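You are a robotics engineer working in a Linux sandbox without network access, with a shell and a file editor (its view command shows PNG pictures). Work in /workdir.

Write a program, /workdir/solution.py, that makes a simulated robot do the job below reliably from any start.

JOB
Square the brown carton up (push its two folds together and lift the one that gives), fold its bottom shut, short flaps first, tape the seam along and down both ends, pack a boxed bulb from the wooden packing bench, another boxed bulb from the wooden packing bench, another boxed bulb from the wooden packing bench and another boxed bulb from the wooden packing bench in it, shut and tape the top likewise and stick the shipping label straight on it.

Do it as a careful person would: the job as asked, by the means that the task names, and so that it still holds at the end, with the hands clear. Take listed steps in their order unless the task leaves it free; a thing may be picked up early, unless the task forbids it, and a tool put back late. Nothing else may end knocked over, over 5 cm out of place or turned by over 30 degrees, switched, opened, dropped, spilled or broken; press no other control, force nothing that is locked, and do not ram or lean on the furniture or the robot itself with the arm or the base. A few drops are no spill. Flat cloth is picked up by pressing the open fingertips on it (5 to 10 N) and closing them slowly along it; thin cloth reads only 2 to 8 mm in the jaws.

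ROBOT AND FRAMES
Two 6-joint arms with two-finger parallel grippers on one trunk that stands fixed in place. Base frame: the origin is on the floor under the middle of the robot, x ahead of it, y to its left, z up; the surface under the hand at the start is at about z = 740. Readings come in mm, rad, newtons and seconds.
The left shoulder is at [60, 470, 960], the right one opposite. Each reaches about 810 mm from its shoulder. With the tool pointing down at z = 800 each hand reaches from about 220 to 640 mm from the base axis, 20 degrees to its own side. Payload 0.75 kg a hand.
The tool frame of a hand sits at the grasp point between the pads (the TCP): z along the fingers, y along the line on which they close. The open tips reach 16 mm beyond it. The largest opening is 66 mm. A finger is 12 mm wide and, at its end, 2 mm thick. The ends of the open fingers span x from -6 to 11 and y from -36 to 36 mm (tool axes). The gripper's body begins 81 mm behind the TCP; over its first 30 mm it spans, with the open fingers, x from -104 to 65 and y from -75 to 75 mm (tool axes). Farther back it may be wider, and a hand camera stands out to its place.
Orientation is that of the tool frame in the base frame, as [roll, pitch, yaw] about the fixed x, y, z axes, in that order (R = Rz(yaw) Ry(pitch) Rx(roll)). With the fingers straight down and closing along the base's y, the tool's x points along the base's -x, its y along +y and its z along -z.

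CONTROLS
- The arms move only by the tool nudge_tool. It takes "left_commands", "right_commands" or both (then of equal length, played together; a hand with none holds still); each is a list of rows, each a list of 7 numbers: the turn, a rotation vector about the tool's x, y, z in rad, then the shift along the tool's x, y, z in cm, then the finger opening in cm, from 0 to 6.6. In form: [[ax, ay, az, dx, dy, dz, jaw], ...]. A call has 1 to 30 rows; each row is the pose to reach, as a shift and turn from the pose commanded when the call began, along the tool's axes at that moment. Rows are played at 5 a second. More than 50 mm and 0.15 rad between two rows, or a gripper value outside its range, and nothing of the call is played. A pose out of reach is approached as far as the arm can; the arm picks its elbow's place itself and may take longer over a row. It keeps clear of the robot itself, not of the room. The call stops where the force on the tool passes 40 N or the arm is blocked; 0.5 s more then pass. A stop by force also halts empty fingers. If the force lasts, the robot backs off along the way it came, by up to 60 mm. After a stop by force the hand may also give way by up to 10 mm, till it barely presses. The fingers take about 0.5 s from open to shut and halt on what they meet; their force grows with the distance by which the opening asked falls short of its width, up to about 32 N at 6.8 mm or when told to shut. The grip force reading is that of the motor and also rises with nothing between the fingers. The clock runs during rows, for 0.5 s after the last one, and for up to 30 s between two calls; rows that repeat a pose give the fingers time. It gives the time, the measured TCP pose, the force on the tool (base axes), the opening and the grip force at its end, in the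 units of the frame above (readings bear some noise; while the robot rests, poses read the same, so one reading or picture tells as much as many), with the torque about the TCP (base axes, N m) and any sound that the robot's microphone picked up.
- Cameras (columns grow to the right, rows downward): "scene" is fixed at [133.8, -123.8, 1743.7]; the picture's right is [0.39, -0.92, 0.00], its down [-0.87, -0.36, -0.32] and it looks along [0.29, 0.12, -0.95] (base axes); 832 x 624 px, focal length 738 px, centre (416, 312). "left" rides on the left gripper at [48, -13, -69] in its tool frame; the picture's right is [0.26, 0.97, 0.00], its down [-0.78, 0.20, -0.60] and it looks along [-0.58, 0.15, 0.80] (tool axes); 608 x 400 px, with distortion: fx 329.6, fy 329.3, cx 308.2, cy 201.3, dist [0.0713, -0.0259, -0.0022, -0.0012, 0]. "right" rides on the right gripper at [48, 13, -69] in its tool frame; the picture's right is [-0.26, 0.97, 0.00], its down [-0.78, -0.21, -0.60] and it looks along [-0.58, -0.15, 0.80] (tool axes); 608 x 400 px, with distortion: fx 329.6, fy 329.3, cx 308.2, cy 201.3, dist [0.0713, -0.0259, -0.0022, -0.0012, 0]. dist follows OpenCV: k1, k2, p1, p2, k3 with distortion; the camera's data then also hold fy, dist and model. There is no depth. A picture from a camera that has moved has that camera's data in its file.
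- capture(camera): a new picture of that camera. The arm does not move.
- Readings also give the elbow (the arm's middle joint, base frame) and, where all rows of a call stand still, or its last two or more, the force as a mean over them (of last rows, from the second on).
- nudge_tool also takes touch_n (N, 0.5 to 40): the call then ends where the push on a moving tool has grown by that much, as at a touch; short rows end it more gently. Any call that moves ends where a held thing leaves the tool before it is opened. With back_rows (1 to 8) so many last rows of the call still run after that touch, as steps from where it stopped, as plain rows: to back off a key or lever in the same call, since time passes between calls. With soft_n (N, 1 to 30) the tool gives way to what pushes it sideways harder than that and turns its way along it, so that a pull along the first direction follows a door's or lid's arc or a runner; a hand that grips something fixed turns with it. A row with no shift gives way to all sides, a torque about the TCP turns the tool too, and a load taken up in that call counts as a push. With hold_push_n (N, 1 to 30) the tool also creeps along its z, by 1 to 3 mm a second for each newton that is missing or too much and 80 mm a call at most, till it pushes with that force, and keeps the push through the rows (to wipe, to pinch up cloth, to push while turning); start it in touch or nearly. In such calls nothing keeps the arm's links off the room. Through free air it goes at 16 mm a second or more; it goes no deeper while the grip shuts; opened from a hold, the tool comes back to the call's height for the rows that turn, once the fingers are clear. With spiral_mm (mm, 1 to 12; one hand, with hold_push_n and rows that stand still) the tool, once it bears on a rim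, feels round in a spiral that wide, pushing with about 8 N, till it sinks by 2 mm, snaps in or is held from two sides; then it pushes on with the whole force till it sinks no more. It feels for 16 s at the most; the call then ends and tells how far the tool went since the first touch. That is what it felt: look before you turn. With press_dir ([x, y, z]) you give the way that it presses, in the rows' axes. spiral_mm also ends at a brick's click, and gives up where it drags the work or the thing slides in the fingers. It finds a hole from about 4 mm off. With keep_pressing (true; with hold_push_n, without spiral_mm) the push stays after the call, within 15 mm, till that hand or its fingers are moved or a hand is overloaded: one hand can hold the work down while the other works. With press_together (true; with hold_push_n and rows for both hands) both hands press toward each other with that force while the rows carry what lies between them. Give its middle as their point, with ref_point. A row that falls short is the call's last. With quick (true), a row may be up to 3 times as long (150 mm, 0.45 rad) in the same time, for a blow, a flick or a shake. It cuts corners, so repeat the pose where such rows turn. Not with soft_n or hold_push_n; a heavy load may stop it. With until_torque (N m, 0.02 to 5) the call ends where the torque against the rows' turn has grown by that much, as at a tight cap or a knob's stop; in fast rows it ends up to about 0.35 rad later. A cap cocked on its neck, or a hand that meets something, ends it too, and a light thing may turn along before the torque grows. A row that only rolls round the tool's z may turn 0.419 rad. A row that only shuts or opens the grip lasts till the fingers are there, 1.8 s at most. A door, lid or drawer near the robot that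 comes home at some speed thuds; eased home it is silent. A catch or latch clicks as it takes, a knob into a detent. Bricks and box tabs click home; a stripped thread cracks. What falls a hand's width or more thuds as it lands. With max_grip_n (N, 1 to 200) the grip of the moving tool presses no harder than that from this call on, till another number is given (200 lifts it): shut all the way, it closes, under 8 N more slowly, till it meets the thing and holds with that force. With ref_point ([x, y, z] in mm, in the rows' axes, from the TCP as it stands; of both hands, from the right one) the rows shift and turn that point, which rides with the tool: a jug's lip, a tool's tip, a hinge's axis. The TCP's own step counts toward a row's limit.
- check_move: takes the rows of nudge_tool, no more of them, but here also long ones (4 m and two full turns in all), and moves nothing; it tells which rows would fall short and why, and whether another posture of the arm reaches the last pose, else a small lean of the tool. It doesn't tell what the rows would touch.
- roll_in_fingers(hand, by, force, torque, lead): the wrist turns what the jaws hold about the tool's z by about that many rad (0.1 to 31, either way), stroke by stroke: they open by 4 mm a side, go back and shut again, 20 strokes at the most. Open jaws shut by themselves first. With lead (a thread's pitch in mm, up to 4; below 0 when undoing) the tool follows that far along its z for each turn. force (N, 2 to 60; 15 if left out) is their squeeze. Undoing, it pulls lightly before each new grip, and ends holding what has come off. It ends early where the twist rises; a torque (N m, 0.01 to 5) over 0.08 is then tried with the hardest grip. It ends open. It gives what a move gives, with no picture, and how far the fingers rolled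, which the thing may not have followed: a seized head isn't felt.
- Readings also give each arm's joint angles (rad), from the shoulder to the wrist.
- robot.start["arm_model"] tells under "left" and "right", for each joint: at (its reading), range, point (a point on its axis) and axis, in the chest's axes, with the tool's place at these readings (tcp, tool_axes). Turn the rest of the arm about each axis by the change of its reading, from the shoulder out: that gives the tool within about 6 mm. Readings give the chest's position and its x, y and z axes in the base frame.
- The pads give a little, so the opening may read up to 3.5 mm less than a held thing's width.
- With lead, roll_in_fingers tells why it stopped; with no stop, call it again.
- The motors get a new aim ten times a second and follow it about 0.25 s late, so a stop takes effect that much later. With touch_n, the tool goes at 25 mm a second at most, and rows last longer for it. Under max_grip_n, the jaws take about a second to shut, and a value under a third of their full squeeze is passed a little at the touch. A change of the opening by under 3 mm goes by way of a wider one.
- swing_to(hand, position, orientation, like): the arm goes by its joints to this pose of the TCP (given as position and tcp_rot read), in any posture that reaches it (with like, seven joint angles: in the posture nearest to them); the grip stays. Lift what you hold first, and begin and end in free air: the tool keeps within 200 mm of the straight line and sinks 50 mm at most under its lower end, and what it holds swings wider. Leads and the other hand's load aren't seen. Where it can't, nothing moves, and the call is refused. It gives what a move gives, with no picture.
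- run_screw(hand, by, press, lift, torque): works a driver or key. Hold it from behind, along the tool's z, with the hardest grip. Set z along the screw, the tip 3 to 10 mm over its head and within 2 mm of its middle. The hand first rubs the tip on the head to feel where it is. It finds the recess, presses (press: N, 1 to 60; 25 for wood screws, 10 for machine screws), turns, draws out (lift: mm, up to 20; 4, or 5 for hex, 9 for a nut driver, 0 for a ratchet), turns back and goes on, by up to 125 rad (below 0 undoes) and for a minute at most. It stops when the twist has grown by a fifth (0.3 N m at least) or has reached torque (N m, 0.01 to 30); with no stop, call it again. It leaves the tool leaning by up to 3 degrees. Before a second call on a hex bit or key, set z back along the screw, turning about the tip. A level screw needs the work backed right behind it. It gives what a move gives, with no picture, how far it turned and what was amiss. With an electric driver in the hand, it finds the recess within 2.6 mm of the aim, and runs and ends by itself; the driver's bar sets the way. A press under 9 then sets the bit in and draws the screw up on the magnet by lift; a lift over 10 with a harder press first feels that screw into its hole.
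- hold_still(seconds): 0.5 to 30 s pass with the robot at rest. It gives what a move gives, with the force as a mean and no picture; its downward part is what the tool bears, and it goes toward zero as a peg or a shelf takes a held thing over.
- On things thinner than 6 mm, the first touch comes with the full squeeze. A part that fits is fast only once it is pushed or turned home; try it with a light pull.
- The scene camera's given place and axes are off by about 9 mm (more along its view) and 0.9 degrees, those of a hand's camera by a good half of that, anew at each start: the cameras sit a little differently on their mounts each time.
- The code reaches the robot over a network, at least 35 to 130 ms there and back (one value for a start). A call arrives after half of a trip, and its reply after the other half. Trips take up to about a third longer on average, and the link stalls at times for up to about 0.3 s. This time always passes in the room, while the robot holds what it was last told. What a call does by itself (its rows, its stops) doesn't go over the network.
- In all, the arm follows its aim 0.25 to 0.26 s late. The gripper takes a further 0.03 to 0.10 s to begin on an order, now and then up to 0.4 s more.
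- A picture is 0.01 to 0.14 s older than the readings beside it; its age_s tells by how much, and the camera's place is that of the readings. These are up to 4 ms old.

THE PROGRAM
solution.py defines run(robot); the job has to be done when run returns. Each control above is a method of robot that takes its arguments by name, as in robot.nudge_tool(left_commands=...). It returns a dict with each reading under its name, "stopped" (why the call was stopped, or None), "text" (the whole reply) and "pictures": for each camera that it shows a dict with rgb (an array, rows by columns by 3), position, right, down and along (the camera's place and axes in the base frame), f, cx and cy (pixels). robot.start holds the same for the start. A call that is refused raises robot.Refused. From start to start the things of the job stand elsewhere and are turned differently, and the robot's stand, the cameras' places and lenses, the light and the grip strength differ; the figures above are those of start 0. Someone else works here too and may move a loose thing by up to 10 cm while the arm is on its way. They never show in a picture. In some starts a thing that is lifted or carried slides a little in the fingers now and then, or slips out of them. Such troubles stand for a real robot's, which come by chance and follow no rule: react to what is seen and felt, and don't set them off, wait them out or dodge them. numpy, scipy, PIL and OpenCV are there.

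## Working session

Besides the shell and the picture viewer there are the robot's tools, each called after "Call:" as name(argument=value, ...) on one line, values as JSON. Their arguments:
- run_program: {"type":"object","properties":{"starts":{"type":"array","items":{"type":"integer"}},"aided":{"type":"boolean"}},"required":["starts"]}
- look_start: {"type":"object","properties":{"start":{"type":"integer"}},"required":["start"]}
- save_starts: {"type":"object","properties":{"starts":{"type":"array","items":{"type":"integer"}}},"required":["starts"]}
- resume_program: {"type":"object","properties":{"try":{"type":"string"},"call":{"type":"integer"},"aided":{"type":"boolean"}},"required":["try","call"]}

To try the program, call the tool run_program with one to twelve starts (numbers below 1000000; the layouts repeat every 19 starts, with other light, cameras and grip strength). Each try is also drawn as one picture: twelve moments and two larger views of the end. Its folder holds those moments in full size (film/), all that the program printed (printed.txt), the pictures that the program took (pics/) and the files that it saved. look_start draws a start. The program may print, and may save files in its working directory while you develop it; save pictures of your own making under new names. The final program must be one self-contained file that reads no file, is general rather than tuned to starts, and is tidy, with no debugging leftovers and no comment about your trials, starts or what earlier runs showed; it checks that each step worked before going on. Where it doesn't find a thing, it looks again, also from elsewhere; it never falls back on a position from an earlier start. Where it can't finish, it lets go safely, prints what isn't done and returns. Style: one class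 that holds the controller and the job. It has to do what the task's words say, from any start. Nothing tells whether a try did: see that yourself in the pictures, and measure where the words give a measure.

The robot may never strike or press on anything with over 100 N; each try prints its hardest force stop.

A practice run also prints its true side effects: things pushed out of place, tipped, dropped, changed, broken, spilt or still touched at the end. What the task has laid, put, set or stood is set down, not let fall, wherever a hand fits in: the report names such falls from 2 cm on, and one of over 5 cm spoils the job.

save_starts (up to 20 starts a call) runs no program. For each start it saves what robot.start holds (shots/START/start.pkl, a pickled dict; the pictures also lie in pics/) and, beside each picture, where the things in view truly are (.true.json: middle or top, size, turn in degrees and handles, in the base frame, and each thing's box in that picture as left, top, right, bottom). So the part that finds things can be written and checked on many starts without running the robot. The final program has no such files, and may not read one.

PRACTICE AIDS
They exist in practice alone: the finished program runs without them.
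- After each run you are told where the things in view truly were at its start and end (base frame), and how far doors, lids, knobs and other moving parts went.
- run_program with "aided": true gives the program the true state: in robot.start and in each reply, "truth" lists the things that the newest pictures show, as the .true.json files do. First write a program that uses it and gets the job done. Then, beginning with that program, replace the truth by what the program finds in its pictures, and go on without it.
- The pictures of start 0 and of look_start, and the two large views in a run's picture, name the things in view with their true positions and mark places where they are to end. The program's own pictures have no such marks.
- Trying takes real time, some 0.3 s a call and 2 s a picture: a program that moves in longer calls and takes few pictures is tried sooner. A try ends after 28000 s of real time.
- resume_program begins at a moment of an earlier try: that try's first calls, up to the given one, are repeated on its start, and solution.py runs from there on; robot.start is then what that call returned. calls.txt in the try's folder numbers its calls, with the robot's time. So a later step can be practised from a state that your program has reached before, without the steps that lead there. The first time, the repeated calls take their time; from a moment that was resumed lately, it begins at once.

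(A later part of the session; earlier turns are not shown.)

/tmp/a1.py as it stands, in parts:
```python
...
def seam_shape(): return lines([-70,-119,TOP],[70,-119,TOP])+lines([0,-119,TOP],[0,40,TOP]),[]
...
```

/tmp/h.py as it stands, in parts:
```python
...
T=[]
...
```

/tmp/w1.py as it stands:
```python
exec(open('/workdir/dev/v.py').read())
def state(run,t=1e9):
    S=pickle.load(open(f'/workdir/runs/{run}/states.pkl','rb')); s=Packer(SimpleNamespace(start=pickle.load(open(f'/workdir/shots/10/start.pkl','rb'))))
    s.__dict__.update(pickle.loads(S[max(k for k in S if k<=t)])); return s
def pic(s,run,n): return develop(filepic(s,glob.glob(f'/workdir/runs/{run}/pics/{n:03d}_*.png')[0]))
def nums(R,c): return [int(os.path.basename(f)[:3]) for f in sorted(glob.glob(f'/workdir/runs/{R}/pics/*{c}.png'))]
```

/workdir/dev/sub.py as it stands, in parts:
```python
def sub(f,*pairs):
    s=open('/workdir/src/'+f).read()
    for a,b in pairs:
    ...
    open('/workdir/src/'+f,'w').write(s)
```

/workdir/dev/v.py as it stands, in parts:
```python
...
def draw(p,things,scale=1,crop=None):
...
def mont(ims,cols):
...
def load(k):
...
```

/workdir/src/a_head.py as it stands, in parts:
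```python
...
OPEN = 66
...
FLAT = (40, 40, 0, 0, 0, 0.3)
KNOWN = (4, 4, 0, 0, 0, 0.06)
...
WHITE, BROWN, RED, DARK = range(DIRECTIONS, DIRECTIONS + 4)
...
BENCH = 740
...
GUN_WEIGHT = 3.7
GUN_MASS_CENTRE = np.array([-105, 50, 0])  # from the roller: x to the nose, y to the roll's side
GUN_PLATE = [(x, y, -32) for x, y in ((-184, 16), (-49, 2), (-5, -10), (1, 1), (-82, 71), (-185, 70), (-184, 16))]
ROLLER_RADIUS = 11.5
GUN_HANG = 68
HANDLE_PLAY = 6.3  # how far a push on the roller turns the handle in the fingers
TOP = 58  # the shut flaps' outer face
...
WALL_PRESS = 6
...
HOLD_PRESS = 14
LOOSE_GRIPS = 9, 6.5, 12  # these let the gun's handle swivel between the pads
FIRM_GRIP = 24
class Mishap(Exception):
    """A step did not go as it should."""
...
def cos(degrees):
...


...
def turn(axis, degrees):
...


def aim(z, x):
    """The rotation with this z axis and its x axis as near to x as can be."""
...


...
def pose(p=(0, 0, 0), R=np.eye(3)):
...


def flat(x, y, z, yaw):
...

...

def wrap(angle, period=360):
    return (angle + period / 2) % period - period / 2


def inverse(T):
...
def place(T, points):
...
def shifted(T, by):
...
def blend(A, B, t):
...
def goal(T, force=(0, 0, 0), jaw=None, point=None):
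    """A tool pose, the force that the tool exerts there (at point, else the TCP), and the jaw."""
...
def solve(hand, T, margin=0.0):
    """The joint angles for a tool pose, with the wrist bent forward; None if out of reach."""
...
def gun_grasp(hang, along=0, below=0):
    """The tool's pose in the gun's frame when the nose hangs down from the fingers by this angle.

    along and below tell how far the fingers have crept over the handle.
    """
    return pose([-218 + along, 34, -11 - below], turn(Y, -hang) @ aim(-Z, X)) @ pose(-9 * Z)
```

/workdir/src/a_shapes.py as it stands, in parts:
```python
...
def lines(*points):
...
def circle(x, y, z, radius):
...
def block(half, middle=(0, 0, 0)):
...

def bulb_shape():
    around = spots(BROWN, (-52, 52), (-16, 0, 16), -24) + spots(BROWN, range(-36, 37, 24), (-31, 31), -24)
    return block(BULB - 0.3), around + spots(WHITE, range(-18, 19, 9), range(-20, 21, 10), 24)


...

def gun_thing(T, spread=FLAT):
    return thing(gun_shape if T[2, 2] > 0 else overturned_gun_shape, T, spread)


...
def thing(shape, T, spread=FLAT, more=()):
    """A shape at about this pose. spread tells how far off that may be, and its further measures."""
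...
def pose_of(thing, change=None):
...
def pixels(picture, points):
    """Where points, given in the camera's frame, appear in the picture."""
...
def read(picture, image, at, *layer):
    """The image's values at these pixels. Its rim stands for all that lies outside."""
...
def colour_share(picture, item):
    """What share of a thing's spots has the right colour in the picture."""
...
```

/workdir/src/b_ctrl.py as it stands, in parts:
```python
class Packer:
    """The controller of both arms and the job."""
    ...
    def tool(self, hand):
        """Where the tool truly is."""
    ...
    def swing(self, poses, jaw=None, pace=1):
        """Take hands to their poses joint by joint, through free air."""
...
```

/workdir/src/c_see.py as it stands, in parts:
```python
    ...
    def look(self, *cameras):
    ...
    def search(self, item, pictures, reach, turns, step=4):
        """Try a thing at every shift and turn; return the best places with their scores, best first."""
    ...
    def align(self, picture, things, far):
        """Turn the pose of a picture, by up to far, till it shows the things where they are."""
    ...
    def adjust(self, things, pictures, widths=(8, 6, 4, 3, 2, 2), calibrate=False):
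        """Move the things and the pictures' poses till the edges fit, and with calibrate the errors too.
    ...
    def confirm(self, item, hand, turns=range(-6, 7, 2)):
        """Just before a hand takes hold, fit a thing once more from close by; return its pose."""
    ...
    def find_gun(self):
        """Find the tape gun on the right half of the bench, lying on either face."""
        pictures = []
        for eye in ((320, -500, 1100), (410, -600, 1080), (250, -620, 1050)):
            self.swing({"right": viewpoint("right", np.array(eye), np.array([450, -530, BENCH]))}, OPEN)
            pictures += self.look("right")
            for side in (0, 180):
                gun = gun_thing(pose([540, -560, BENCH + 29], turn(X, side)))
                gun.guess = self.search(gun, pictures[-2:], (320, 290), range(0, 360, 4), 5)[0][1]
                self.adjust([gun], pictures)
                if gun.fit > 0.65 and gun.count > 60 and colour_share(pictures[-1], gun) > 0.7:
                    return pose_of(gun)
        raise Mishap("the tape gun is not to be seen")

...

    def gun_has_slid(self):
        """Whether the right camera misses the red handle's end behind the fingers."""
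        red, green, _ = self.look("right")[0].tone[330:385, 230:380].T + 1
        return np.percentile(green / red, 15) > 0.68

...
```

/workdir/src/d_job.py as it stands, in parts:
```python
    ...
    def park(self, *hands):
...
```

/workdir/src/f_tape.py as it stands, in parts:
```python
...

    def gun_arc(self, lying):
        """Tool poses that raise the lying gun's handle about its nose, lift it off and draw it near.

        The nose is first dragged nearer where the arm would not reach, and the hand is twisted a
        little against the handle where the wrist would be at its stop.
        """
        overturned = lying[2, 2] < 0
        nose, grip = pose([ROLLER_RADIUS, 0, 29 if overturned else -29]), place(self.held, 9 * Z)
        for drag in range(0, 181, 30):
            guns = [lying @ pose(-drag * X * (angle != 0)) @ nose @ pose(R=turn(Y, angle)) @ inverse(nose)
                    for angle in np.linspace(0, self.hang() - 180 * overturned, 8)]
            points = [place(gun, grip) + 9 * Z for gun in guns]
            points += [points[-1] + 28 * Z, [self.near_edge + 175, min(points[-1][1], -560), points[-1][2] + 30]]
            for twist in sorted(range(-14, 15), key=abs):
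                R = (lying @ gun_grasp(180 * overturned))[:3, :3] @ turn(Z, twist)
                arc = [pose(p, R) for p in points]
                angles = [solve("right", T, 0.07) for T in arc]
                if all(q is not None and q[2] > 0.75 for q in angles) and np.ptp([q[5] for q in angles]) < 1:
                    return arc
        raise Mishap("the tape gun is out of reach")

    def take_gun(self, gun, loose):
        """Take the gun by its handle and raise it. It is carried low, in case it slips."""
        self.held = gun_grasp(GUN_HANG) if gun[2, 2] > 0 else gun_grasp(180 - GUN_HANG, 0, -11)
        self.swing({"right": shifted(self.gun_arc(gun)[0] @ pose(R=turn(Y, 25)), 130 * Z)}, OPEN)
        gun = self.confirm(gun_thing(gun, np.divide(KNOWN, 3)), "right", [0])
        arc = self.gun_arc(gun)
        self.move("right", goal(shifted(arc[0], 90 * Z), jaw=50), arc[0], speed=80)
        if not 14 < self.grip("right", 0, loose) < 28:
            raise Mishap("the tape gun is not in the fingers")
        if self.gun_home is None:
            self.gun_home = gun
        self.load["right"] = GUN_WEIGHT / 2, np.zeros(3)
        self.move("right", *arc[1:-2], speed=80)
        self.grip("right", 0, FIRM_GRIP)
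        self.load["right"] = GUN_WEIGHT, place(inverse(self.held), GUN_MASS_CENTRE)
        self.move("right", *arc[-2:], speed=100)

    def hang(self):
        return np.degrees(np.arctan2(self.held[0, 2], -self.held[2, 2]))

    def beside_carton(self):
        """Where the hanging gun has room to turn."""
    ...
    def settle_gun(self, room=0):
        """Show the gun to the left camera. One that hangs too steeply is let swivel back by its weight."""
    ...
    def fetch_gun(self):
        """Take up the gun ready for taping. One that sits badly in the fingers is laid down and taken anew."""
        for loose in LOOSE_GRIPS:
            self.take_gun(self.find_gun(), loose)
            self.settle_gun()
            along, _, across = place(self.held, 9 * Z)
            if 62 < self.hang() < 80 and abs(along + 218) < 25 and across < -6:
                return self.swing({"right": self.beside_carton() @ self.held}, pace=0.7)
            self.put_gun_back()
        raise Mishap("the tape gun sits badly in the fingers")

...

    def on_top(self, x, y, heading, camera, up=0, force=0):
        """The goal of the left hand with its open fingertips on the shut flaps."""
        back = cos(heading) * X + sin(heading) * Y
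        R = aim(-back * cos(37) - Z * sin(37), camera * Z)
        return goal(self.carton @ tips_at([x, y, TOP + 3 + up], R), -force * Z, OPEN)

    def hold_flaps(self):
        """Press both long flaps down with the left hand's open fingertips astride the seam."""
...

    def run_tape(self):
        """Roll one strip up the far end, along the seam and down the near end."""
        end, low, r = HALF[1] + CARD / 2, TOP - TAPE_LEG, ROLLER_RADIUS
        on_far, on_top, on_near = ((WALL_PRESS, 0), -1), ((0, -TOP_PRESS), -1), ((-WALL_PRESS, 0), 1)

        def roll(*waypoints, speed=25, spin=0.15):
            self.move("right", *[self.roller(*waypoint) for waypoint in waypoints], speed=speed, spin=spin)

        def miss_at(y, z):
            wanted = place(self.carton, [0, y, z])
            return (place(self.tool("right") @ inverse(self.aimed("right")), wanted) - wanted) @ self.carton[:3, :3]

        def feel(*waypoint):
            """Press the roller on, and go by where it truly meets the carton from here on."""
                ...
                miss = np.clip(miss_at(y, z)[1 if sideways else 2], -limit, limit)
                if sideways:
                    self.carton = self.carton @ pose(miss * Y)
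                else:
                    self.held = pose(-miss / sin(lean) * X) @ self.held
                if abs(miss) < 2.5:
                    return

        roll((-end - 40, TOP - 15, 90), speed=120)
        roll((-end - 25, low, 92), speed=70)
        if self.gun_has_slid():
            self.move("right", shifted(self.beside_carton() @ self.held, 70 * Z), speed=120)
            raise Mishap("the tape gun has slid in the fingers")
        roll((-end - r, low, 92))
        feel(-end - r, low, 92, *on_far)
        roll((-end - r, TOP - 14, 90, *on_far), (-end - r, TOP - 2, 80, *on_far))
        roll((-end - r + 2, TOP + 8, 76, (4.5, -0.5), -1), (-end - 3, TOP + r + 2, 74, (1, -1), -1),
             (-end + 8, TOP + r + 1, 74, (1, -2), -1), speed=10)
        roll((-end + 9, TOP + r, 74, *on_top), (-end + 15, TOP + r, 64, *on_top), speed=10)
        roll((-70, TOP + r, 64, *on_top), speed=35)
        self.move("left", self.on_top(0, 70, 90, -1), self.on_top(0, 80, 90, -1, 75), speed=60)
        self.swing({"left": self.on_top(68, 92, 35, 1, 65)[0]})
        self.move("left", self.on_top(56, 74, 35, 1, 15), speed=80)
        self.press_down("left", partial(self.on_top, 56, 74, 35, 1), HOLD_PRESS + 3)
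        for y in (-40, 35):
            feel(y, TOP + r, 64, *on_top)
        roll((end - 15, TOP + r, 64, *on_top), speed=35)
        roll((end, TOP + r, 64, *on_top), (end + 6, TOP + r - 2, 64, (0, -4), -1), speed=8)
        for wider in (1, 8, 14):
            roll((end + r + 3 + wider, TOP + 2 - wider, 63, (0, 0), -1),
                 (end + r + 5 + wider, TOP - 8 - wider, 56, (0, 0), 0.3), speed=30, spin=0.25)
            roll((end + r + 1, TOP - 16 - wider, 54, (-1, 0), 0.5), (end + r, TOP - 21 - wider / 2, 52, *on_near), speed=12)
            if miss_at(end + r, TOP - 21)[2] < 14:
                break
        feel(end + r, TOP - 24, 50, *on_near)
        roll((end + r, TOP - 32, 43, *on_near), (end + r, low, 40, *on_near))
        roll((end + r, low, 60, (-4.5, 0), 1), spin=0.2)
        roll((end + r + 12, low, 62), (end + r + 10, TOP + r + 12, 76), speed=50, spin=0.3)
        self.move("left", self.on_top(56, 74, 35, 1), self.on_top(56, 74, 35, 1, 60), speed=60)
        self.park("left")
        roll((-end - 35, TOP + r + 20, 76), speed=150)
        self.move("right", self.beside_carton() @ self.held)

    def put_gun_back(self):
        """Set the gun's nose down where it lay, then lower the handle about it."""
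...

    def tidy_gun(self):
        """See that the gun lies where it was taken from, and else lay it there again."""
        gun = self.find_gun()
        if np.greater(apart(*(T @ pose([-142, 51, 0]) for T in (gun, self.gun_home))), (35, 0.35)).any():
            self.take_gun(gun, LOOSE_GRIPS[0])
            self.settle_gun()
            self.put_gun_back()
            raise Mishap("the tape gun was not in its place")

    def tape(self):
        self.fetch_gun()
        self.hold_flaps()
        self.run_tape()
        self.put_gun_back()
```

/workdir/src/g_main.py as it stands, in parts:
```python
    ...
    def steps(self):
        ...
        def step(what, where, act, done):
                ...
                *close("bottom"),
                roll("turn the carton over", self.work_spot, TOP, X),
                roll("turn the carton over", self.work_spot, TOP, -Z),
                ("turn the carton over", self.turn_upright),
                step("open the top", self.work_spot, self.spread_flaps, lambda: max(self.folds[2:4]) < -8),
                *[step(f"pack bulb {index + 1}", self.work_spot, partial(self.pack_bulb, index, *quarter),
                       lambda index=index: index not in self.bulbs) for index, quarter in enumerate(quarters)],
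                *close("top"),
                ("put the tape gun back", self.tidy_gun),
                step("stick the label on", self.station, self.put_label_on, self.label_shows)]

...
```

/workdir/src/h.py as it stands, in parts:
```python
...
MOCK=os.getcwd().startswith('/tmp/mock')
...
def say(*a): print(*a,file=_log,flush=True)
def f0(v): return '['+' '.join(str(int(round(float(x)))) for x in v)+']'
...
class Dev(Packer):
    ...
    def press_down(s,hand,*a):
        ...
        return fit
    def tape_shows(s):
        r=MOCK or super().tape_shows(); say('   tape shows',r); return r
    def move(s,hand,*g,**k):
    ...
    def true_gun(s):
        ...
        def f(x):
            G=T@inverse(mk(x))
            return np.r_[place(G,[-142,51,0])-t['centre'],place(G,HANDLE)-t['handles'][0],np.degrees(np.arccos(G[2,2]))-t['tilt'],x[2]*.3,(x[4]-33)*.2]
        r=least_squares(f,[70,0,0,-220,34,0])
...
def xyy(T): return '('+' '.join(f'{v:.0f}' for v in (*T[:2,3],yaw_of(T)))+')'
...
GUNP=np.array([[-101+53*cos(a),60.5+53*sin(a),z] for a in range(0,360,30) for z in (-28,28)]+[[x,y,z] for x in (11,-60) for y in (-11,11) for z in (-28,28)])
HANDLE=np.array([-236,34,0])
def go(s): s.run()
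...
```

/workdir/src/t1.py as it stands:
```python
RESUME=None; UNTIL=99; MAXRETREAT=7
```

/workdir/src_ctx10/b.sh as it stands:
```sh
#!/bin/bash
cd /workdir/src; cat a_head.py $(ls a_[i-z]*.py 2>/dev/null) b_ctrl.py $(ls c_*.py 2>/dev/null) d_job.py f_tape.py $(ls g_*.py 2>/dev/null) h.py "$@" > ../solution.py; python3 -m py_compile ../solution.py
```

```bash
cd /workdir; cat > /tmp/a3.py <<'E'
exec(open('/tmp/w1.py').read())
s=Packer.__new__(Packer); s.held=gun_grasp(68)
for e in (205,255):
  s.near_edge=e; print(e)
  for x,y in ((560,-480),(620,-550),(620,-620),(680,-550),(680,-700),(745,-605),(520,-650)):
    o=''
    for yaw in range(-40,61,3):
        try: s.gun_arc(flat(x,y,769,yaw)); o+='.'
        except Mishap: o+='X'
    print(x,y,o)
E
python3 /tmp/a3.py; grep -h "^   gun (" runs/08[5-9]*/log.txt runs/091*/log.txt | awk '{print $2,$3,$4}' | tr '\n' ' ' | cut -c1-1500; sed -n '/== 10/,$p' runs/091_start34/log.txt | grep -v T: | cut -c1-150 | head -20; ls runs/091_start34/pics/*right.png | tail -4
```

```text
205
560 -480 ..........XXXX....................
620 -550 ..........X.......................
620 -620 ..................................
680 -550 ..........X......................X
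680 -700 ..........................XXXXXXXX
745 -605 ..........................XXXXXXXX
520 -650 ..................................
255
560 -480 ...........XXX....................
620 -550 ..................................
620 -620 ..................................
680 -550 .................................X
680 -700 ..........................XXXXXXXX
745 -605 ..........................XXXXXXXX
520 -650 ..................................
(725 -602 29) (724 -608 29) (723 -609 29) (671 -699 -6) (671 -701 -6) (667 -699 -5) (669 -700 -6) (694 -642 -7) (699 -625 -3) (695 -624 -3) (649 -672 -14) (745 -597 8) (490 -499 83) (430 -354 -54) (504 -481 78) (569 -585 5) (566 -585 5) (568 -591 3) (571 -587 4) (571 -589 4) (646 -529 22) (644 -530 24) (644 -529 23) (643 -527 23) (644 -529 22) (685 -570 -14) (673 -602 -22) (669 -601 -22) (569 -579 5) (567 -582 5) (563 -579 5) (564 -576 6) (565 -578 5) (649 -672 -14) (654 -649 -7) (662 -647 -7) (653 -644 -7) (722 -586 21) (723 -589 21) (722 -591 21) (723 -590 21) (721 -590 21) (725 -589 21) (723 -589 20) (568 -577 6) (573 -578 5) (571 -583 4) (630 -591 -3) (631 -585 -0) (633 -586 -1) (631 -586 -0) (630 -585 -0) (611 -566 -11) (591 -614 -24) (590 -615 -24) (592 -602 -21) (745 -597 8) (742 -599 8) (762 -601 8) (742 -600 8) (630 -591 -3) (633 -585 -1) (637 -578 1) (568 -586 4) (563 -607 -0) (567 -607 -1) (608 -702 -21) (583 -587 5) (727 -603 29) (587 -393 104) (587 -393 104) (587 -393 104) (587 -393 104) (587 -393 104) (696 -604 -11) (712 -553 3) (706 -557 3) (711 -554 3) (713 -555 3) (713 -553 3) (706 -561 1) (706 -525 -2) (762 -480 9) (763 -553 -5) (713 -486 8) (629 -592 -3) (628 -592 -3) (629 -591 -2) (566 -487 4) (493 -762 -1) (619 -552 -9) (619 -552 -9) (619 -552 -9) (672 -699 -6) (674 -702 -6) (683 -809 -29) (679 -699 -5) (618 -538 5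) (650 -657 -22) (648 -665 -23) (614 -560 -1) (569 -580 5) (568 -581 5) (569 -582 5) (566 -579 5) (567 -577 6) 
== 10 tape the bottom 467.0
   hover likeliest:1795 122 [0 0] far 122 [0 0]
   locate carton (352 -195 46) z 876 d [-5 20] [0 0 48 48 89 87] fit 0.81 1426
   locate carton (264 -35 12) z 876 d [-116 -47] [-2 0 17 56 63 77] fit 0.37 1191
   hover likeliest:1795 98 [0 0] far 98 [0 0]
   locate carton (352 -204 46) z 876 d [-4 11] [0 0 48 48 86 87] fit 0.81 1415
   locate carton (353 -204 46) z 876 d [0 -9] [0 0 48 48 86 86] fit 0.82 1423
   gun (569 -580 5) (570 -586 5)
   confirm gun_s (571 -578 5) d [1.8 1.5] -0.0 fit 0.74 85 tint 1.0 [72 74 74]
   grip right 22.0 6.6
   grip right 22.7 19.7
   gun in hand True 0.7 hang 56.3 at [-219.5   34.   -12.3]
     true [54.2 -0.2  1.6] [-218.5   26.9  -14.7] roller err [-8.4  8.3  7.5]
   grip right 22.7 10.8
   gun (568 -581 5) (568 -586 5)
   confirm gun_s (569 -580 5) d [1.7 0.3] 0.2 fit 0.81 85 tint 1.0 [81 78 78]
   grip right 22.0 6.9
   grip right 22.7 18.9
   gun in hand True 0.62 hang 54.3 at [-219.   34.  -12.]
     true [54.3 -0.2  1.6] [-217.8   27.2  -15.1] roller err [-2.5  8.1  3.1]
runs/091_start34/pics/477_right.png
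runs/091_start34/pics/481_right.png
runs/091_start34/pics/484_right.png
runs/091_start34/pics/487_right.png
```

```bash
cd /workdir; sed -n '/== 10/,$p' runs/091_start34/log.txt | grep -v T: | cut -c1-150 | tail -n +21 | head -22; python3 dev/m.py 091_start34 3 0.85 - 481 484 487; cat > /tmp/a4.py <<'E'
exec(open('/tmp/w1.py').read())
s=Packer.__new__(Packer); s.held=gun_grasp(68); s.near_edge=205
lying=flat(560,-480,769,-5); nose, grip = pose([ROLLER_RADIUS, 0,-29]), place(s.held, 9 * Z)
guns = [lying @ nose @ pose(R=turn(Y, angle)) @ inverse(nose) for angle in np.linspace(0, 68, 8)]
points = [place(gun, grip) + 9 * Z for gun in guns]
points += [points[-1] + 28 * Z, [s.near_edge + 175, min(points[-1][1], -560), points[-1][2] + 30]]
for tw in (-14,14):
    R=(lying @ gun_grasp(0))[:3, :3] @ turn(Z, tw)
    print([None if (q:=solve('right',pose(p,R))) is None else round(q[5],2) for p in points])
E
python3 /tmp/a4.py
```

```text
   grip right 23.0 10.0
   gun (569 -582 5) (569 -590 4)
   confirm gun_s (571 -582 5) d [1.8 0.4] 0.2 fit 0.81 86 tint 1.0 [81 76 74]
   grip right 22.0 10.4
   grip right 22.0 19.6
   gun in hand True 0.88 hang 54.9 at [-220.    34.   -12.2]
     true [54.7 -0.5  0.1] [-218.6   27.7  -14.8] roller err [-2.2  8.   3.1]
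   grip right 22.0 10.0
RETREAT <run_path>.Mishap: the tape gun sits badly in the fingers ['tape:1459', 'fetch_gun:1339']
   locate carton (352 -204 46) z 876 d [0 0] [0 0 48 48 86 87] fit 0.81 1401
   locate carton (353 -204 46) z 876 d [0 0] [0 0 48 48 86 86] fit 0.82 1404
   gun (566 -579 5) (566 -585 5)
   confirm gun_s (567 -579 5) d [1.8 0.2] -0.0 fit 0.94 86 tint 1.0 [94 94 94]
   grip right 22.0 6.1
   grip right 22.0 19.3
   gun in hand True 0.85 hang 59.7 at [-220.8   34.   -12.2]
     true [59.8 -0.1  0.3] [-220.3   27.7  -14.4] roller err [-1.6  6.8  1.4]
   grip right 22.0 10.3
   gun (567 -577 6) (567 -585 5)
   confirm gun_s (569 -577 6) d [1.8 0.4] 0.3 fit 0.8 86 tint 1.0 [80 76 76]
   grip right 22.0 6.9
   grip right 22.7 18.9
(1548, 340)
[None, None, None, None, None, None, None, np.float64(3.05), np.float64(3.05), np.float64(2.71)]
[np.float64(-2.66), np.float64(-2.67), np.float64(-2.68), np.float64(-2.69), np.float64(-2.7), np.float64(-2.72), np.float64(-2.73), np.float64(-2.75), np.float64(-2.75), None]
```

View /tmp/m.png

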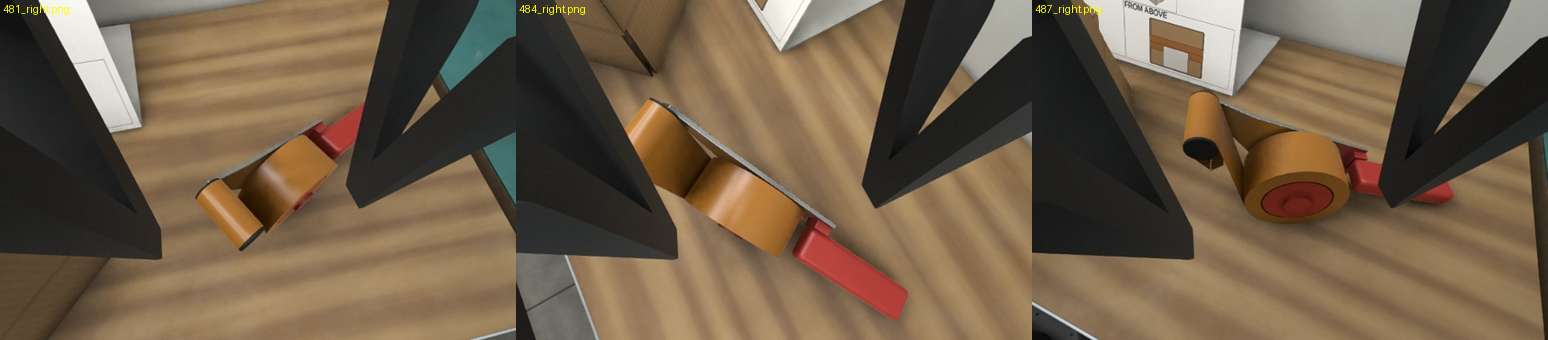

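```bash
cd /workdir; cat > /tmp/a5.py <<'E'
import glob,re
for d in sorted(glob.glob('/workdir/runs/08[5-9]_*')+glob.glob('/workdir/runs/09[01]_*')):
    L=open(d+'/log.txt').read().split('\n'); o=[]
    for i,l in enumerate(L):
        if l.startswith('   confirm gun'):
            M=[x for x in L[i+1:i+8] if 'T:' not in x]
            if len(M)>3 and 'true' in M[3]:
                yaw=re.search(r'\((.*?)\)',l)[1]; t=M[3].replace('[',' ').replace(']',' ').split()
                o.append(f"{d[-11:].strip('/')} at {yaw:14} g {M[0].split()[2]} {M[0].split()[3]:5} firm {M[1].split()[2]} {M[1].split()[3]} hang {float(t[1]):.0f} pry {t[2]} in {t[4]} {t[5]} {t[6]}")
    print('\n'.join(o)) if o else 0
E
python3 /tmp/a5.py | sort -k13,13n | awk '{print}' | cut -c1-110 | awk 'NR<=26 || NR%3==0'
```

```text
088_start7 at 631 -585 0     g 22.1 12.6  firm 21.8 19.4 hang 52 pry -0.6 in -217.9 36.9 -13.
088_start15 at 565 -578 5     g 22.0 12.3  firm 21.8 19.5 hang 53 pry -0.3 in -218.6 27.5 -16.3
088_start15 at 566 -576 6     g 22.0 12.5  firm 21.8 19.6 hang 53 pry -0.3 in -220.4 27.6 -17.4
088_start7 at 631 -585 -0    g 22.1 13.7  firm 21.8 19.4 hang 53 pry 0.3 in -217.9 36.5 -12.9
088_start7 at 631 -586 -0    g 22.1 11.7  firm 21.8 19.9 hang 53 pry -0.2 in -217. 36.6 -12.7
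088_start7 at 633 -585 -1    g 22.6 13.0  firm 21.9 19.4 hang 53 pry 0.3 in -218. 36.5 -12.5
091_start26 at 628 -592 -3    g 22.5 6.5   firm 22.3 18.6 hang 53 pry 0.1 in -219.6 36.4 -10.8
091_start26 at 629 -592 -3    g 22.3 9.5   firm 22.1 19.1 hang 53 pry -0.2 in -220. 37.2 -12.1
088_start15 at 567 -577 5     g 21.8 12.1  firm 21.8 19.6 hang 54 pry -0.2 in -217.5 28.2 -16.6
088_start25 at 723 -591 20    g 22.0 12.9  firm 21.7 19.3 hang 54 pry -0.3 in -218. 37.3 -11.4
091_start34 at 569 -580 5     g 22.0 6.9   firm 22.7 18.9 hang 54 pry -0.2 in -217.8 27.2 -15.1
091_start34 at 571 -578 5     g 22.0 6.6   firm 22.7 19.7 hang 54 pry -0.2 in -218.5 26.9 -14.7
088_start11 at 646 -530 23    g 22.0 12.3  firm 21.8 20.0 hang 55 pry 0.1 in -217.3 35.2 -15.
088_start25 at 722 -586 21    g 22.0 12.8  firm 21.7 19.7 hang 55 pry 0. in -218.4 37.2 -9.7
088_start25 at 723 -589 21    g 22.0 11.7  firm 21.7 19.7 hang 55 pry -0.7 in -218. 37.8 -10.1
088_start7 at 630 -592 -2    g 22.1 12.8  firm 21.8 19.6 hang 55 pry -0.3 in -218.8 36.9 -11.
091_start34 at 571 -582 5     g 22.0 10.4  firm 22.0 19.6 hang 55 pry -0.5 in -218.6 27.7 -14.8
088_start11 at 644 -527 23    g 21.9 12.2  firm 21.8 20.2 hang 56 pry 0.4 in -217.5 35.4 -15.
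088_start11 at 645 -529 23    g 21.9 12.4  firm 21.8 18.7 hang 56 pry 0.2 in -218. 35.7 -14.5
088_start25 at 724 -590 21    g 22.0 12.1  firm 21.7 19.5 hang 57 pry -0.2 in -218.8 37.1 -9.9
088_start0 at 568 -586 5     g 21.8 11.5  firm 21.7 25.4 hang 58 pry -0.4 in -220.3 33. -17.2
088_start15 at 568 -582 5     g 22.0 12.5  firm 21.8 20.2 hang 58 pry -0.4 in -220.1 28.3 -13.8
088_start2 at 649 -672 -15   g 23.8 13.0  firm 22.0 21.2 hang 58 pry -0.5 in -219.8 33.2 -14.4
088_start25 at 722 -590 21    g 22.0 13.9  firm 21.7 19.6 hang 58 pry -0.2 in -219.4 37.3 -10.2
088_start0 at 567 -592 3     g 21.8 12.1  firm 21.7 25.6 hang 60 pry 0.1 in -219.8 33.7 -16.2
091_start34 at 567 -579 5     g 22.0 6.1   firm 22.0 19.3 hang 60 pry -0.1 in -220.3 27.7 -14.4
088_start2 at 654 -648 -8    g 22.3 13.0  firm 22.0 21.7 hang 63 pry 0.2 in -221.8 33.3 5.5
088_start8 at 593 -615 -24   g 22.0 12.3  firm 21.8 19.6 hang 70 pry 0.3 in -220.8 38.5 -13.3
085_start12 at 667 -699 -6    g 21.8 14.5  firm 21.6 23.1 hang 71 pry 0.7 in -220.4 33.7 -12.9
088_start2 at 662 -647 -7    g 22.0 12.5  firm 22.0 21.1 hang 71 pry -0.3 in -220.6 33.8 -14.5
091_start22 at 712 -556 3     g 22.0 8.5   firm 21.7 19.5 hang 71 pry -0.2 in -221.9 40.1 -14.
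085_start16 at 699 -624 -3    g 22.0 11.2  firm 21.8 23.5 hang 72 pry -0.4 in -220. 31.8 -19.
091_start19 at 568 -587 5     g 22.1 6.5   firm 21.8 22.1 hang 72 pry -0.2 in -220.4 33.9 -16.9
091_start24 at 706 -526 -2    g 24.4 7.1   firm 21.7 23.4 hang 72 pry 0.3 in -221.4 39.7 -11.2
085_start12 at 671 -699 -6    g 21.8 14.2  firm 21.6 23.3 hang 73 pry -0.1 in -226.8 34.3 -13.3
088_start9 at 762 -600 8     g 22.0 12.8  firm 21.7 19.5 hang 73 pry -0.5 in -218.1 28.5 -19.8
091_start31 at 673 -702 -6    g 22.0 8.9   firm 21.8 21.2 hang 73 pry 0.4 in -220.2 33.6 -13.4
088_start9 at 745 -596 8     g 22.0 12.4  firm 21.7 19.9 hang 74 pry -0.3 in -218.9 28.3 -19.1
085_start1 at 726 -604 29    g 21.9 13.0  firm 21.9 19.9 hang 75 pry 0.3 in -221.6 34.7 -15.
085_start1 at 725 -610 28    g 21.9 13.6  firm 21.9 19.5 hang 76 pry 0.1 in -221. 34.7 -14.8
088_start4 at 573 -577 5     g 22.1 11.8  firm 21.8 19.2 hang 79 pry -0.1 in -222.2 26.4 -13.7
091_start31 at 682 -809 -28   g 24.7 8.4   firm 23.0 21.2 hang 85 pry 0.4 in -226.2 34.1 -12.9
091_start33 at 651 -657 -21   g 23.0 8.4   firm 23.0 21.8 hang 93 pry 0.7 in -220.7 33.9 -18.3
```

```bash
cd /workdir/src; cp -r ../src ../src_ctx13; cat > /tmp/e1.py <<'E'
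exec(open('/workdir/dev/sub.py').read())
s=open('f_tape.py').read()
a=s.index('    def gun_arc'); b=s.index('    def hang(self)')
s=s[:a]+'''    def gun_arc(self, lying):
        """Tool poses that raise the lying gun's handle about its nose, lift it off and draw it near.

        The hand leans back meanwhile, so that the handle swivels while the gun's weight has most leverage.
        The nose is first dragged nearer where the arm would not reach, and the hand is twisted a
        little against the handle where the wrist would be at its stop.
        """
        overturned = lying[2, 2] < 0
        nose, grip = pose([ROLLER_RADIUS, 0, 29 if overturned else -29]), place(self.held, 9 * Z)
        raised = np.linspace(0, self.hang() - 180 * overturned, 8)
        for eager, drag, twist in product((1.3, 0.7, 0), range(0, 181, 30), sorted(range(-14, 15, 2), key=abs)):
            R = (lying @ gun_grasp(180 * overturned))[:3, :3] @ turn(Z, twist)
            arc = [pose(place(lying @ pose(-drag * X * (angle != 0)) @ nose @ pose(R=turn(Y, angle)) @ inverse(nose), grip),
                        R @ turn(Y, max(min(eager * angle, raised[-1] - angle), 0))) @ pose(-9 * Z) for angle in raised]
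            x, y, z = arc[-1][:3, 3]
            near = np.array([self.near_edge + 175, min(y, -560), z + 30])
            arc += [pose([x, y, z + 28], R), pose(near, turn(Z, bearing(near) - bearing((x, y))) @ R)]
            angles = [solve("right", T, 0.07) for T in arc]
            if all(q is not None and q[2] > 0.75 and q[4] > 0.3 for q in angles) and np.ptp([q[5] for q in angles]) < 1.2:
                return arc
        raise Mishap("the tape gun is out of reach")

    def shift_gun(self, gun):
        """Tip a gun that stands on edge onto its plate; draw one that lies to where it belongs."""
        def strain(way):
            return max(np.inf if q is None else abs(q[5]) for q in (solve("right", T, 0.07) for T in way))

        start, home = (pose(place(T, HANDLE) - 2 * Z, aim(-Z, T[:3, 0])) for T in (gun, self.gun_home))
        if on_edge(gun):
            foot = pose([*place(gun, HANDLE - 22 * Z)[:2], BENCH])
            way = [foot @ pose(R=turn(np.cross(gun[:3, 2], Z), angle)) @ inverse(foot) @ start for angle in range(0, 49, 8)]
        else:
            way = [blend(start, home, t) for t in np.linspace(0, 1, 9)]
        way = [shifted(start, 150 * Z), *way, shifted(way[-1] @ pose(-50 * Z), 10 * Z), shifted(way[-1] @ pose(-50 * Z), 100 * Z)]
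        way = min(([T @ pose(R=turn(Z, flip)) for T in way] for flip in (0, 180)), key=strain)
        self.swing({"right": way[0]}, 58)
        self.move("right", shifted(way[1], 45 * Z), speed=100)
        self.move("right", way[1], speed=60, touch_n=20)
        if not 14 < self.grip("right", 0, FIRM_GRIP) < 36:
            raise Mishap("the tape gun is not in the fingers")
        self.move("right", *way[2:-2], speed=70, spin=0.35)
        self.grip("right", 50)
        self.move("right", *way[-2:], speed=60)

    def gun_in_place(self):
        """Find the gun, and bring it to its place if it has fallen or was left elsewhere."""
        for attempt in range(4):
            gun = self.find_gun()
            if self.gun_home is None:
                return gun
            off = np.linalg.norm((gun - self.gun_home)[:2] @ [-142, 51 * (gun[2, 2] > 0), 0, 1])
            if not on_edge(gun) and off < 45 + 50 * (gun[2, 2] < 0) and gun[:3, 0] @ self.gun_home[:3, 0] > cos(22):
                return gun
            self.shift_gun(gun)
        raise Mishap("the tape gun does not stay in its place")

    def take_gun(self, gun, loose):
        """Take the gun by its handle and raise it. It is carried low, in case it slips."""
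        self.held = gun_grasp(GUN_HANG) if gun[2, 2] > 0 else gun_grasp(180 - GUN_HANG, 0, -11)
        views = [shifted(self.gun_arc(gun)[0] @ pose(R=turn(Y, lean)), 130 * Z) for lean in (25, 12, 0)]
        self.swing({"right": max(views, key=lambda T: solve("right", T, 0.05) is not None)}, OPEN)
        gun = self.confirm(gun_thing(gun, np.divide(KNOWN, 3)), "right", [0])
        arc = self.gun_arc(gun)
        self.move("right", goal(shifted(arc[0], 90 * Z), jaw=50), arc[0], speed=80)
        if not 14 < self.grip("right", 0, loose) < 28:
            raise Mishap("the tape gun is not in the fingers")
        if self.gun_home is None:
            self.gun_home = gun
        self.load["right"] = GUN_WEIGHT / 2, np.zeros(3)
        self.move("right", *arc[1:-2], speed=80)
        self.grip("right", 0, FIRM_GRIP)
        self.load["right"] = GUN_WEIGHT, place(inverse(self.held), GUN_MASS_CENTRE)
        self.move("right", *arc[-2:], speed=100)

'''+s[b:]
a=s.index('    def tidy_gun'); b=s.index('    def tape(self)')
s=s[:a]+'''    def tidy_gun(self):
        """See that the gun lies as it lay at first."""
        gun = self.gun_in_place()
        if gun[2, 2] < 0:
            self.take_gun(gun, LOOSE_GRIPS[0])
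            self.settle_gun()
            self.put_gun_back()
            self.gun_in_place()
        self.park("right")

'''+s[b:]
open('f_tape.py','w').write(s)
sub('f_tape.py',
('self.take_gun(self.find_gun(), loose)','self.take_gun(self.gun_in_place(), loose)'),
('def on_top(self, x, y, heading, camera, up=0, force=0):','def on_top(self, x, y, heading, camera, up=0, force=0, jaw=OPEN):'),
('"""The goal of the left hand with its open fingertips on the shut flaps."""','"""The goal of a hand with its fingertips on the shut flaps."""'),
('-force * Z, OPEN)\n\n    def hold_flaps','-force * Z, jaw)\n\n    def hold_flaps'),
('''        roll((-end - 40, TOP - 15, 90), speed=120)
        roll((-end - 25, low, 92), speed=70)
        if self.gun_has_slid():
            self.move("right", shifted(self.beside_carton() @ self.held, 70 * Z), speed=120)
            raise Mishap("the tape gun has slid in the fingers")
        roll((-end - r, low, 92))
''','''        def steer(*waypoint):
            """Bring the pressed roller over the seam."""
            aside, _, seen = self.see_roller(eye)
            if seen:
                self.correct_hold(np.clip(aside, -15, 15))
            roll(waypoint, speed=35)

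        roll((-end - 40, TOP + 16, 88), speed=120)
        eye = self.sight_seam()
        aside, up, seen = self.see_roller(eye)
        x, _, z = place(inverse(self.carton) @ self.tool("right") @ inverse(self.held), 0 * X)
        if not seen or abs(up - z) > 20:
            self.move("right", shifted(self.beside_carton() @ self.held, 70 * Z), speed=120)
            raise Mishap("the tape gun has slid in the fingers")
        self.correct_hold(aside - x + 3, up - z - 3)
        roll((-end - 25, low, 92), speed=70)
        roll((-end - r, low, 92))
'''),
('''(-end - 3, TOP + r + 2, 74, (1, -1), -1),
             (-end + 8, TOP + r + 1, 74, (1, -2), -1), speed=10)''','''(-end - 5, TOP + r + 7, 74, (1, -1), -1),
             (-end + 7, TOP + r + 6, 74, (1, -2), -1), speed=10)'''),
('''        roll((-70, TOP + r, 64, *on_top), speed=35)
''','''        for y in (-85, -65):
            steer(y, TOP + r, 64, *on_top)
'''),
('''        self.swing({"left": self.on_top(68, 92, 35, 1, 65)[0]})
        self.move("left", self.on_top(56, 74, 35, 1, 15), speed=80)
        self.press_down("left", partial(self.on_top, 56, 74, 35, 1), HOLD_PRESS + 3)
''','''        self.swing({"left": self.on_top(72, 92, 35, 1, 65)[0]}, 16)
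        self.move("left", at_side(15), speed=80)
        self.press_down("left", at_side, HOLD_PRESS + 3)
'''),
('self.move("left", self.on_top(56, 74, 35, 1), self.on_top(56, 74, 35, 1, 60), speed=60)','self.move("left", at_side(), at_side(60), speed=60)'),
('''((-WALL_PRESS, 0), 1)
''','''((-WALL_PRESS, 0), 1)
        at_side = partial(self.on_top, 64, 74, 35, 1, jaw=16)
'''),
('''    def run_tape(self):''','''    def correct_hold(self, aside, up=0):
        """Take note that the upright gun's roller is by so much farther along the carton's x, and higher."""
        along, _, across = place(self.held, 9 * Z) - HANDLE
        self.held = gun_grasp(self.hang() - np.degrees(aside / HANDLE[0]), along + up, -11 - across)

    def run_tape(self):'''),
('''            along, _, across = place(self.held, 9 * Z)
            if 62 < self.hang() < 80 and abs(along + 218) < 25''','''            along, _, across = place(self.held, 9 * Z) - HANDLE
            if 62 < self.hang() < 80 and abs(along) < 25'''),
)
sub('a_head.py',
('ROLLER_RADIUS = 11.5\n','HANDLE = np.array([-218, 34, 0])  # where it is held\nROLLER_RADIUS = 11.5\n'),
('pose([-218 + along, 34, -11 - below], turn','pose(HANDLE + [along, 0, -11 - below], turn'),
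('def wrap(angle','''def bearing(point):
    """The direction in which a point lies from the right shoulder."""
    return np.degrees(np.arctan2(point[1] + 470, point[0] - 60))


def wrap(angle'''))
sub('a_shapes.py',
('''def gun_thing(T, spread=FLAT):
    return thing(gun_shape if''','''def standing_gun_shape():
    roll = circle(-104.5, 60.7, 24.3, 54.3) + lines(*GUN_PLATE[:3]) + lines([-30, -1, 24], [0, -11, 24])
    red = [(x, 24, z, RED) for x in range(-285, -170, 16) for z in (-8, 8)]
    return roll + block([64.5, 9.7, 14.4], [-228.5, 34, 0]) + block([36, 36, 23], [-104.5, 60.7, 0])[4:5], red


def on_edge(gun):
    return abs(gun[2, 2]) < 0.5


def gun_thing(T, spread=FLAT):
    return thing(standing_gun_shape if on_edge(T) else gun_shape if'''),
('def bulb_shape():','''def seam_shape():
    return lines([-70, -119, TOP], [70, -119, TOP]) + lines([0, -119, TOP], [0, 40, TOP]), []


def bulb_shape():'''))
sub('c_see.py',
('''            for side in (0, 180):
                gun = gun_thing(pose([540, -560, BENCH + 29], turn(X, side)))
''','''            for height, R in ((29, np.eye(3)), (150, turn(X, 90) @ turn(Z, 158)), (29, turn(X, 180))):
                gun = gun_thing(pose([540, -560, BENCH + height], R))
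'''),
('lying on either face.','lying on either face or standing on edge.'),
('''    def gun_has_slid(self):''','''    def sight_seam(self):
        """Where the left camera, which looks along the seam, is in the carton's frame."""
        picture, = self.look("left")
        self.align(picture, [thing(seam_shape, self.carton)], 3)
        return inverse(self.carton) @ picture.pose

    def see_roller(self, eye):
        """The roller's x and z in the carton's frame as seen from there, and whether it shows clearly."""
        picture, = self.look("left")
        expected = place(inverse(self.carton) @ self.tool("right") @ inverse(self.held), 0 * X)
        grid = expected + np.stack(np.meshgrid(np.arange(-72, 73), 0, np.arange(-45, 46)), -1)[0]
        red, _, blue = read(picture, picture.tone, pixels(picture, place(inverse(eye), grid))).T + 1
        paleness = cv2.morphologyEx(np.minimum(blue / red, 0.55), cv2.MORPH_OPEN, np.ones((15, 1)))
        tape = np.pad(np.zeros((30, 48), np.float32), ((8, 0), (8, 8)), constant_values=1)
        _, match, _, (x, z) = cv2.minMaxLoc(cv2.matchTemplate(paleness, tape, cv2.TM_CCOEFF_NORMED))
        return expected[0] + x - 40.5, expected[2] + z - 26, match > 0.6

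    def gun_has_slid(self):'''))
sub('g_main.py',('''                ("put the tape gun back", self.tidy_gun),
                step("stick the label on", self.station, self.put_label_on, self.label_shows)]''','''                step("stick the label on", self.station, self.put_label_on, self.label_shows),
                ("put the tape gun back", self.tidy_gun)]'''))
sub('h.py',("HANDLE=np.array([-236,34,0])","HANDLE0=np.array([-236,34,0])"),("place(G,HANDLE)","place(G,HANDLE0)"),
("    def tape_shows(s):","""    def sight_seam(s): return np.eye(4) if MOCK else super().sight_seam()
    def see_roller(s,eye):
        b=(inverse(s.carton)@s.tool('right')@inverse(s.held))[:3,3]
        if MOCK: return (b[0]-3 if b[1]<-130 else 0),b[2]+3,True
        r=super().see_roller(eye); o=''
        if s.truth: H,x=s.true_gun(); o=f"true {f0((inverse(s.carton)@s.tool('right')@inverse(H))[:3,3])} {f0(x[:2])}"
        say('   roller',np.round(r[:2],1),r[2],'believed',b.round(1),'hang',round(s.hang(),1),o); return r
    def shift_gun(s,gun): say('   >> shift gun',xyy(gun),gun[2,2].round(1)); super().shift_gun(gun)
    def tape_shows(s):"""))
E
python3 /tmp/e1.py; ./b.sh t1.py; cat ../dev/v.py | head -30; python3 /tmp/a3.py
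```

```text
import sys,pickle,glob,json,time,os
S='/workdir/src/'
exec(compile(''.join(open(f).read() for f in [S+'a_head.py']+sorted(glob.glob(S+'a_[i-z]*.py'))+[S+'b_ctrl.py']+sorted(glob.glob(S+'c_*.py'))+[S+'d_job.py',S+'f_tape.py']+sorted(glob.glob(S+'g_*.py'))),'src','exec'))
np.set_printoptions(precision=1,suppress=True,linewidth=200)
L={}; exec(open('/workdir/dev/layouts.py').read().replace("__name__=='__main__'","0"),L)
def truth(k):
    o,b=L['things'](k%19); lw=o.get('left wall',o.get('back wall')); yaw=np.degrees(np.arctan2(-lw['axis'][1],-lw['axis'][0])); t=o['shipping label']
    return flat(*lw['centre'][:2],740,yaw)@pose([0,-120 if 'left wall' in o else 80,0]),[flat(*t['centre'],t['yaw']) for t in b],flat(*t['centre'],t['yaw']+90)
def xyy(T): return np.r_[T[:2,3],yaw_of(T)]
def draw(p,things,scale=1,crop=None):
    im=cv2.resize(p.rgb[...,::-1],None,fx=scale,fy=scale,interpolation=cv2.INTER_CUBIC if scale>1 else cv2.INTER_AREA); Q=np.vstack([outline(t)[0] for t in things])
    _,P,ac=in_view(p,Q,Q,6); uv=pixels(p,place(inverse(p.pose),P)); miss,cl=nearest_edges(p,uv,ac,2); fr=read(p,p.free,uv)
    for u,m,c,f in zip(uv,miss,cl,fr):
        if f: cv2.circle(im,tuple(int(v) for v in ((u+.5)*scale-.5)*16),int(12*max(scale,1)**.5),(0,255,0) if c>.1 and abs(m)<1.6 else (255,0,255),-1,cv2.LINE_AA,4)
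    return im if crop is None else im[int(crop[1]*scale):int(crop[3]*scale),int(crop[0]*scale):int(crop[2]*scale)]
def mont(ims,cols):
    h=max(i.shape[0] for i in ims); w=max(i.shape[1] for i in ims); W=np.zeros((h*((len(ims)+cols-1)//cols),w*cols,3),'u1')
    for j,i in enumerate(ims): W[(j//cols)*h:(j//cols)*h+i.shape[0],(j%cols)*w:(j%cols)*w+i.shape[1]]=i
    cv2.imwrite('/tmp/m.png',W)
def load(k):
    rec=pickle.load(open(f'/workdir/runs/071_start{k}/rec.pkl','rb')); s=Packer(SimpleNamespace(start=rec[0][1]))
    first=[s.picture_from(c,s.reply['pictures'][c]) for c in CAMERAS]; P=[]
    for c,r,last in rec[1:]: s.reply=last; P.append(s.picture_from(c,r['pictures'][c]))
    return s,first,P,rec
def filepic(s,f):
    d=json.load(open(f[:-4]+'.json')); d['rgb']=cv2.imread(f)[...,::-1].copy(); return s.picture_from(f[:-4].split('_')[-1],d)
def robot_of(k):
    s=Packer(SimpleNamespace(start=pickle.load(open(f'/workdir/shots/{k}/start.pkl','rb'))))
    for c in CAMERAS: s.picture_from(c,s.reply['pictures'][c])
    if os.path.exists(f'/tmp/cal{k}.pkl'): s.error,s.fingers=pickle.load(open(f'/tmp/cal{k}.pkl','rb'))[:2]
205
560 -480 ..................................
620 -550 ..................................
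620 -620 ..................................
680 -550 .................................X
680 -700 ..........................XXXXXXXX
745 -605 ..........................XXXXXXXX
520 -650 ..................................
255
560 -480 ..................................
620 -550 ..................................
620 -620 ..................................
680 -550 .................................X
680 -700 ..........................XXXXXXXX
745 -605 ..........................XXXXXXXX
520 -650 ..................................
```

```bash
cd /workdir; cat > /tmp/a6.py <<'E'
exec(open('/tmp/w1.py').read())
ims=[]
for R,ns in (('091_start34',(481,484,487)),('085_start2',nums('085_start2','right')[-3:]),('091_start20',nums('091_start20','right')[-1:])):
    s=state(R); P=[]
    for n in ns:
        P.append(pic(s,R,n)); o=[]
        for h,Q in ((29, np.eye(3)), (150, turn(X, 90) @ turn(Z, 158)), (29, turn(X, 180))):
            gun=gun_thing(pose([540,-560,BENCH+h],Q)); sc,gun.guess=s.search(gun,P[-2:],(320,290),range(0,360,4),5)[0]
            s.adjust([gun],P); o.append(f'{sc:.0f} {pose_of(gun)[:2,3].round()} fit {gun.fit:.2f} n {gun.count:.0f} c {colour_share(P[-1],gun):.2f}')
            if h==150: ims.append(draw(P[-1],[gun],.8))
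        print(R,n,' | '.join(o))
mont(ims[:6],3)
E
python3 /tmp/a6.py
```

```text
091_start34 481 8 [ 705. -527.] fit 0.41 n 69 c 0.00 | 18 [ 369. -499.] fit 0.59 n 144 c 1.00 | 12 [ 511. -455.] fit 0.31 n 95 c 0.69
091_start34 484 8 [ 587. -848.] fit 0.30 n 194 c 0.42 | 49 [ 368. -499.] fit 0.58 n 284 c 1.00 | 15 [ 475. -448.] fit 0.28 n 138 c 1.00
091_start34 487 10 [ 375. -455.] fit 0.27 n 407 c 0.36 | 42 [ 369. -498.] fit 0.65 n 433 c 1.00 | 17 [ 473. -442.] fit 0.32 n 242 c 0.60
085_start2 354 8 [ 676. -608.] fit 0.50 n 50 c 0.00 | 21 [ 435. -490.] fit 0.52 n 123 c 1.00 | 14 [ 516. -451.] fit 0.47 n 76 c 0.92
085_start2 357 7 [ 323. -573.] fit 0.30 n 115 c 0.67 | 18 [ 434. -489.] fit 0.38 n 204 c 0.12 | 17 [ 499. -478.] fit 0.40 n 124 c 1.00
085_start2 360 13 [ 465. -464.] fit 0.37 n 283 c 0.88 | 29 [ 475. -469.] fit 0.42 n 356 c 1.00 | 20 [ 518. -490.] fit 0.39 n 233 c 0.63
091_start20 632 40 [ 587. -393.] fit 0.87 n 167 c 1.00 | 18 [ 504. -484.] fit 0.50 n 176 c 0.94 | 17 [ 519. -451.] fit 0.52 n 65 c 1.00
```

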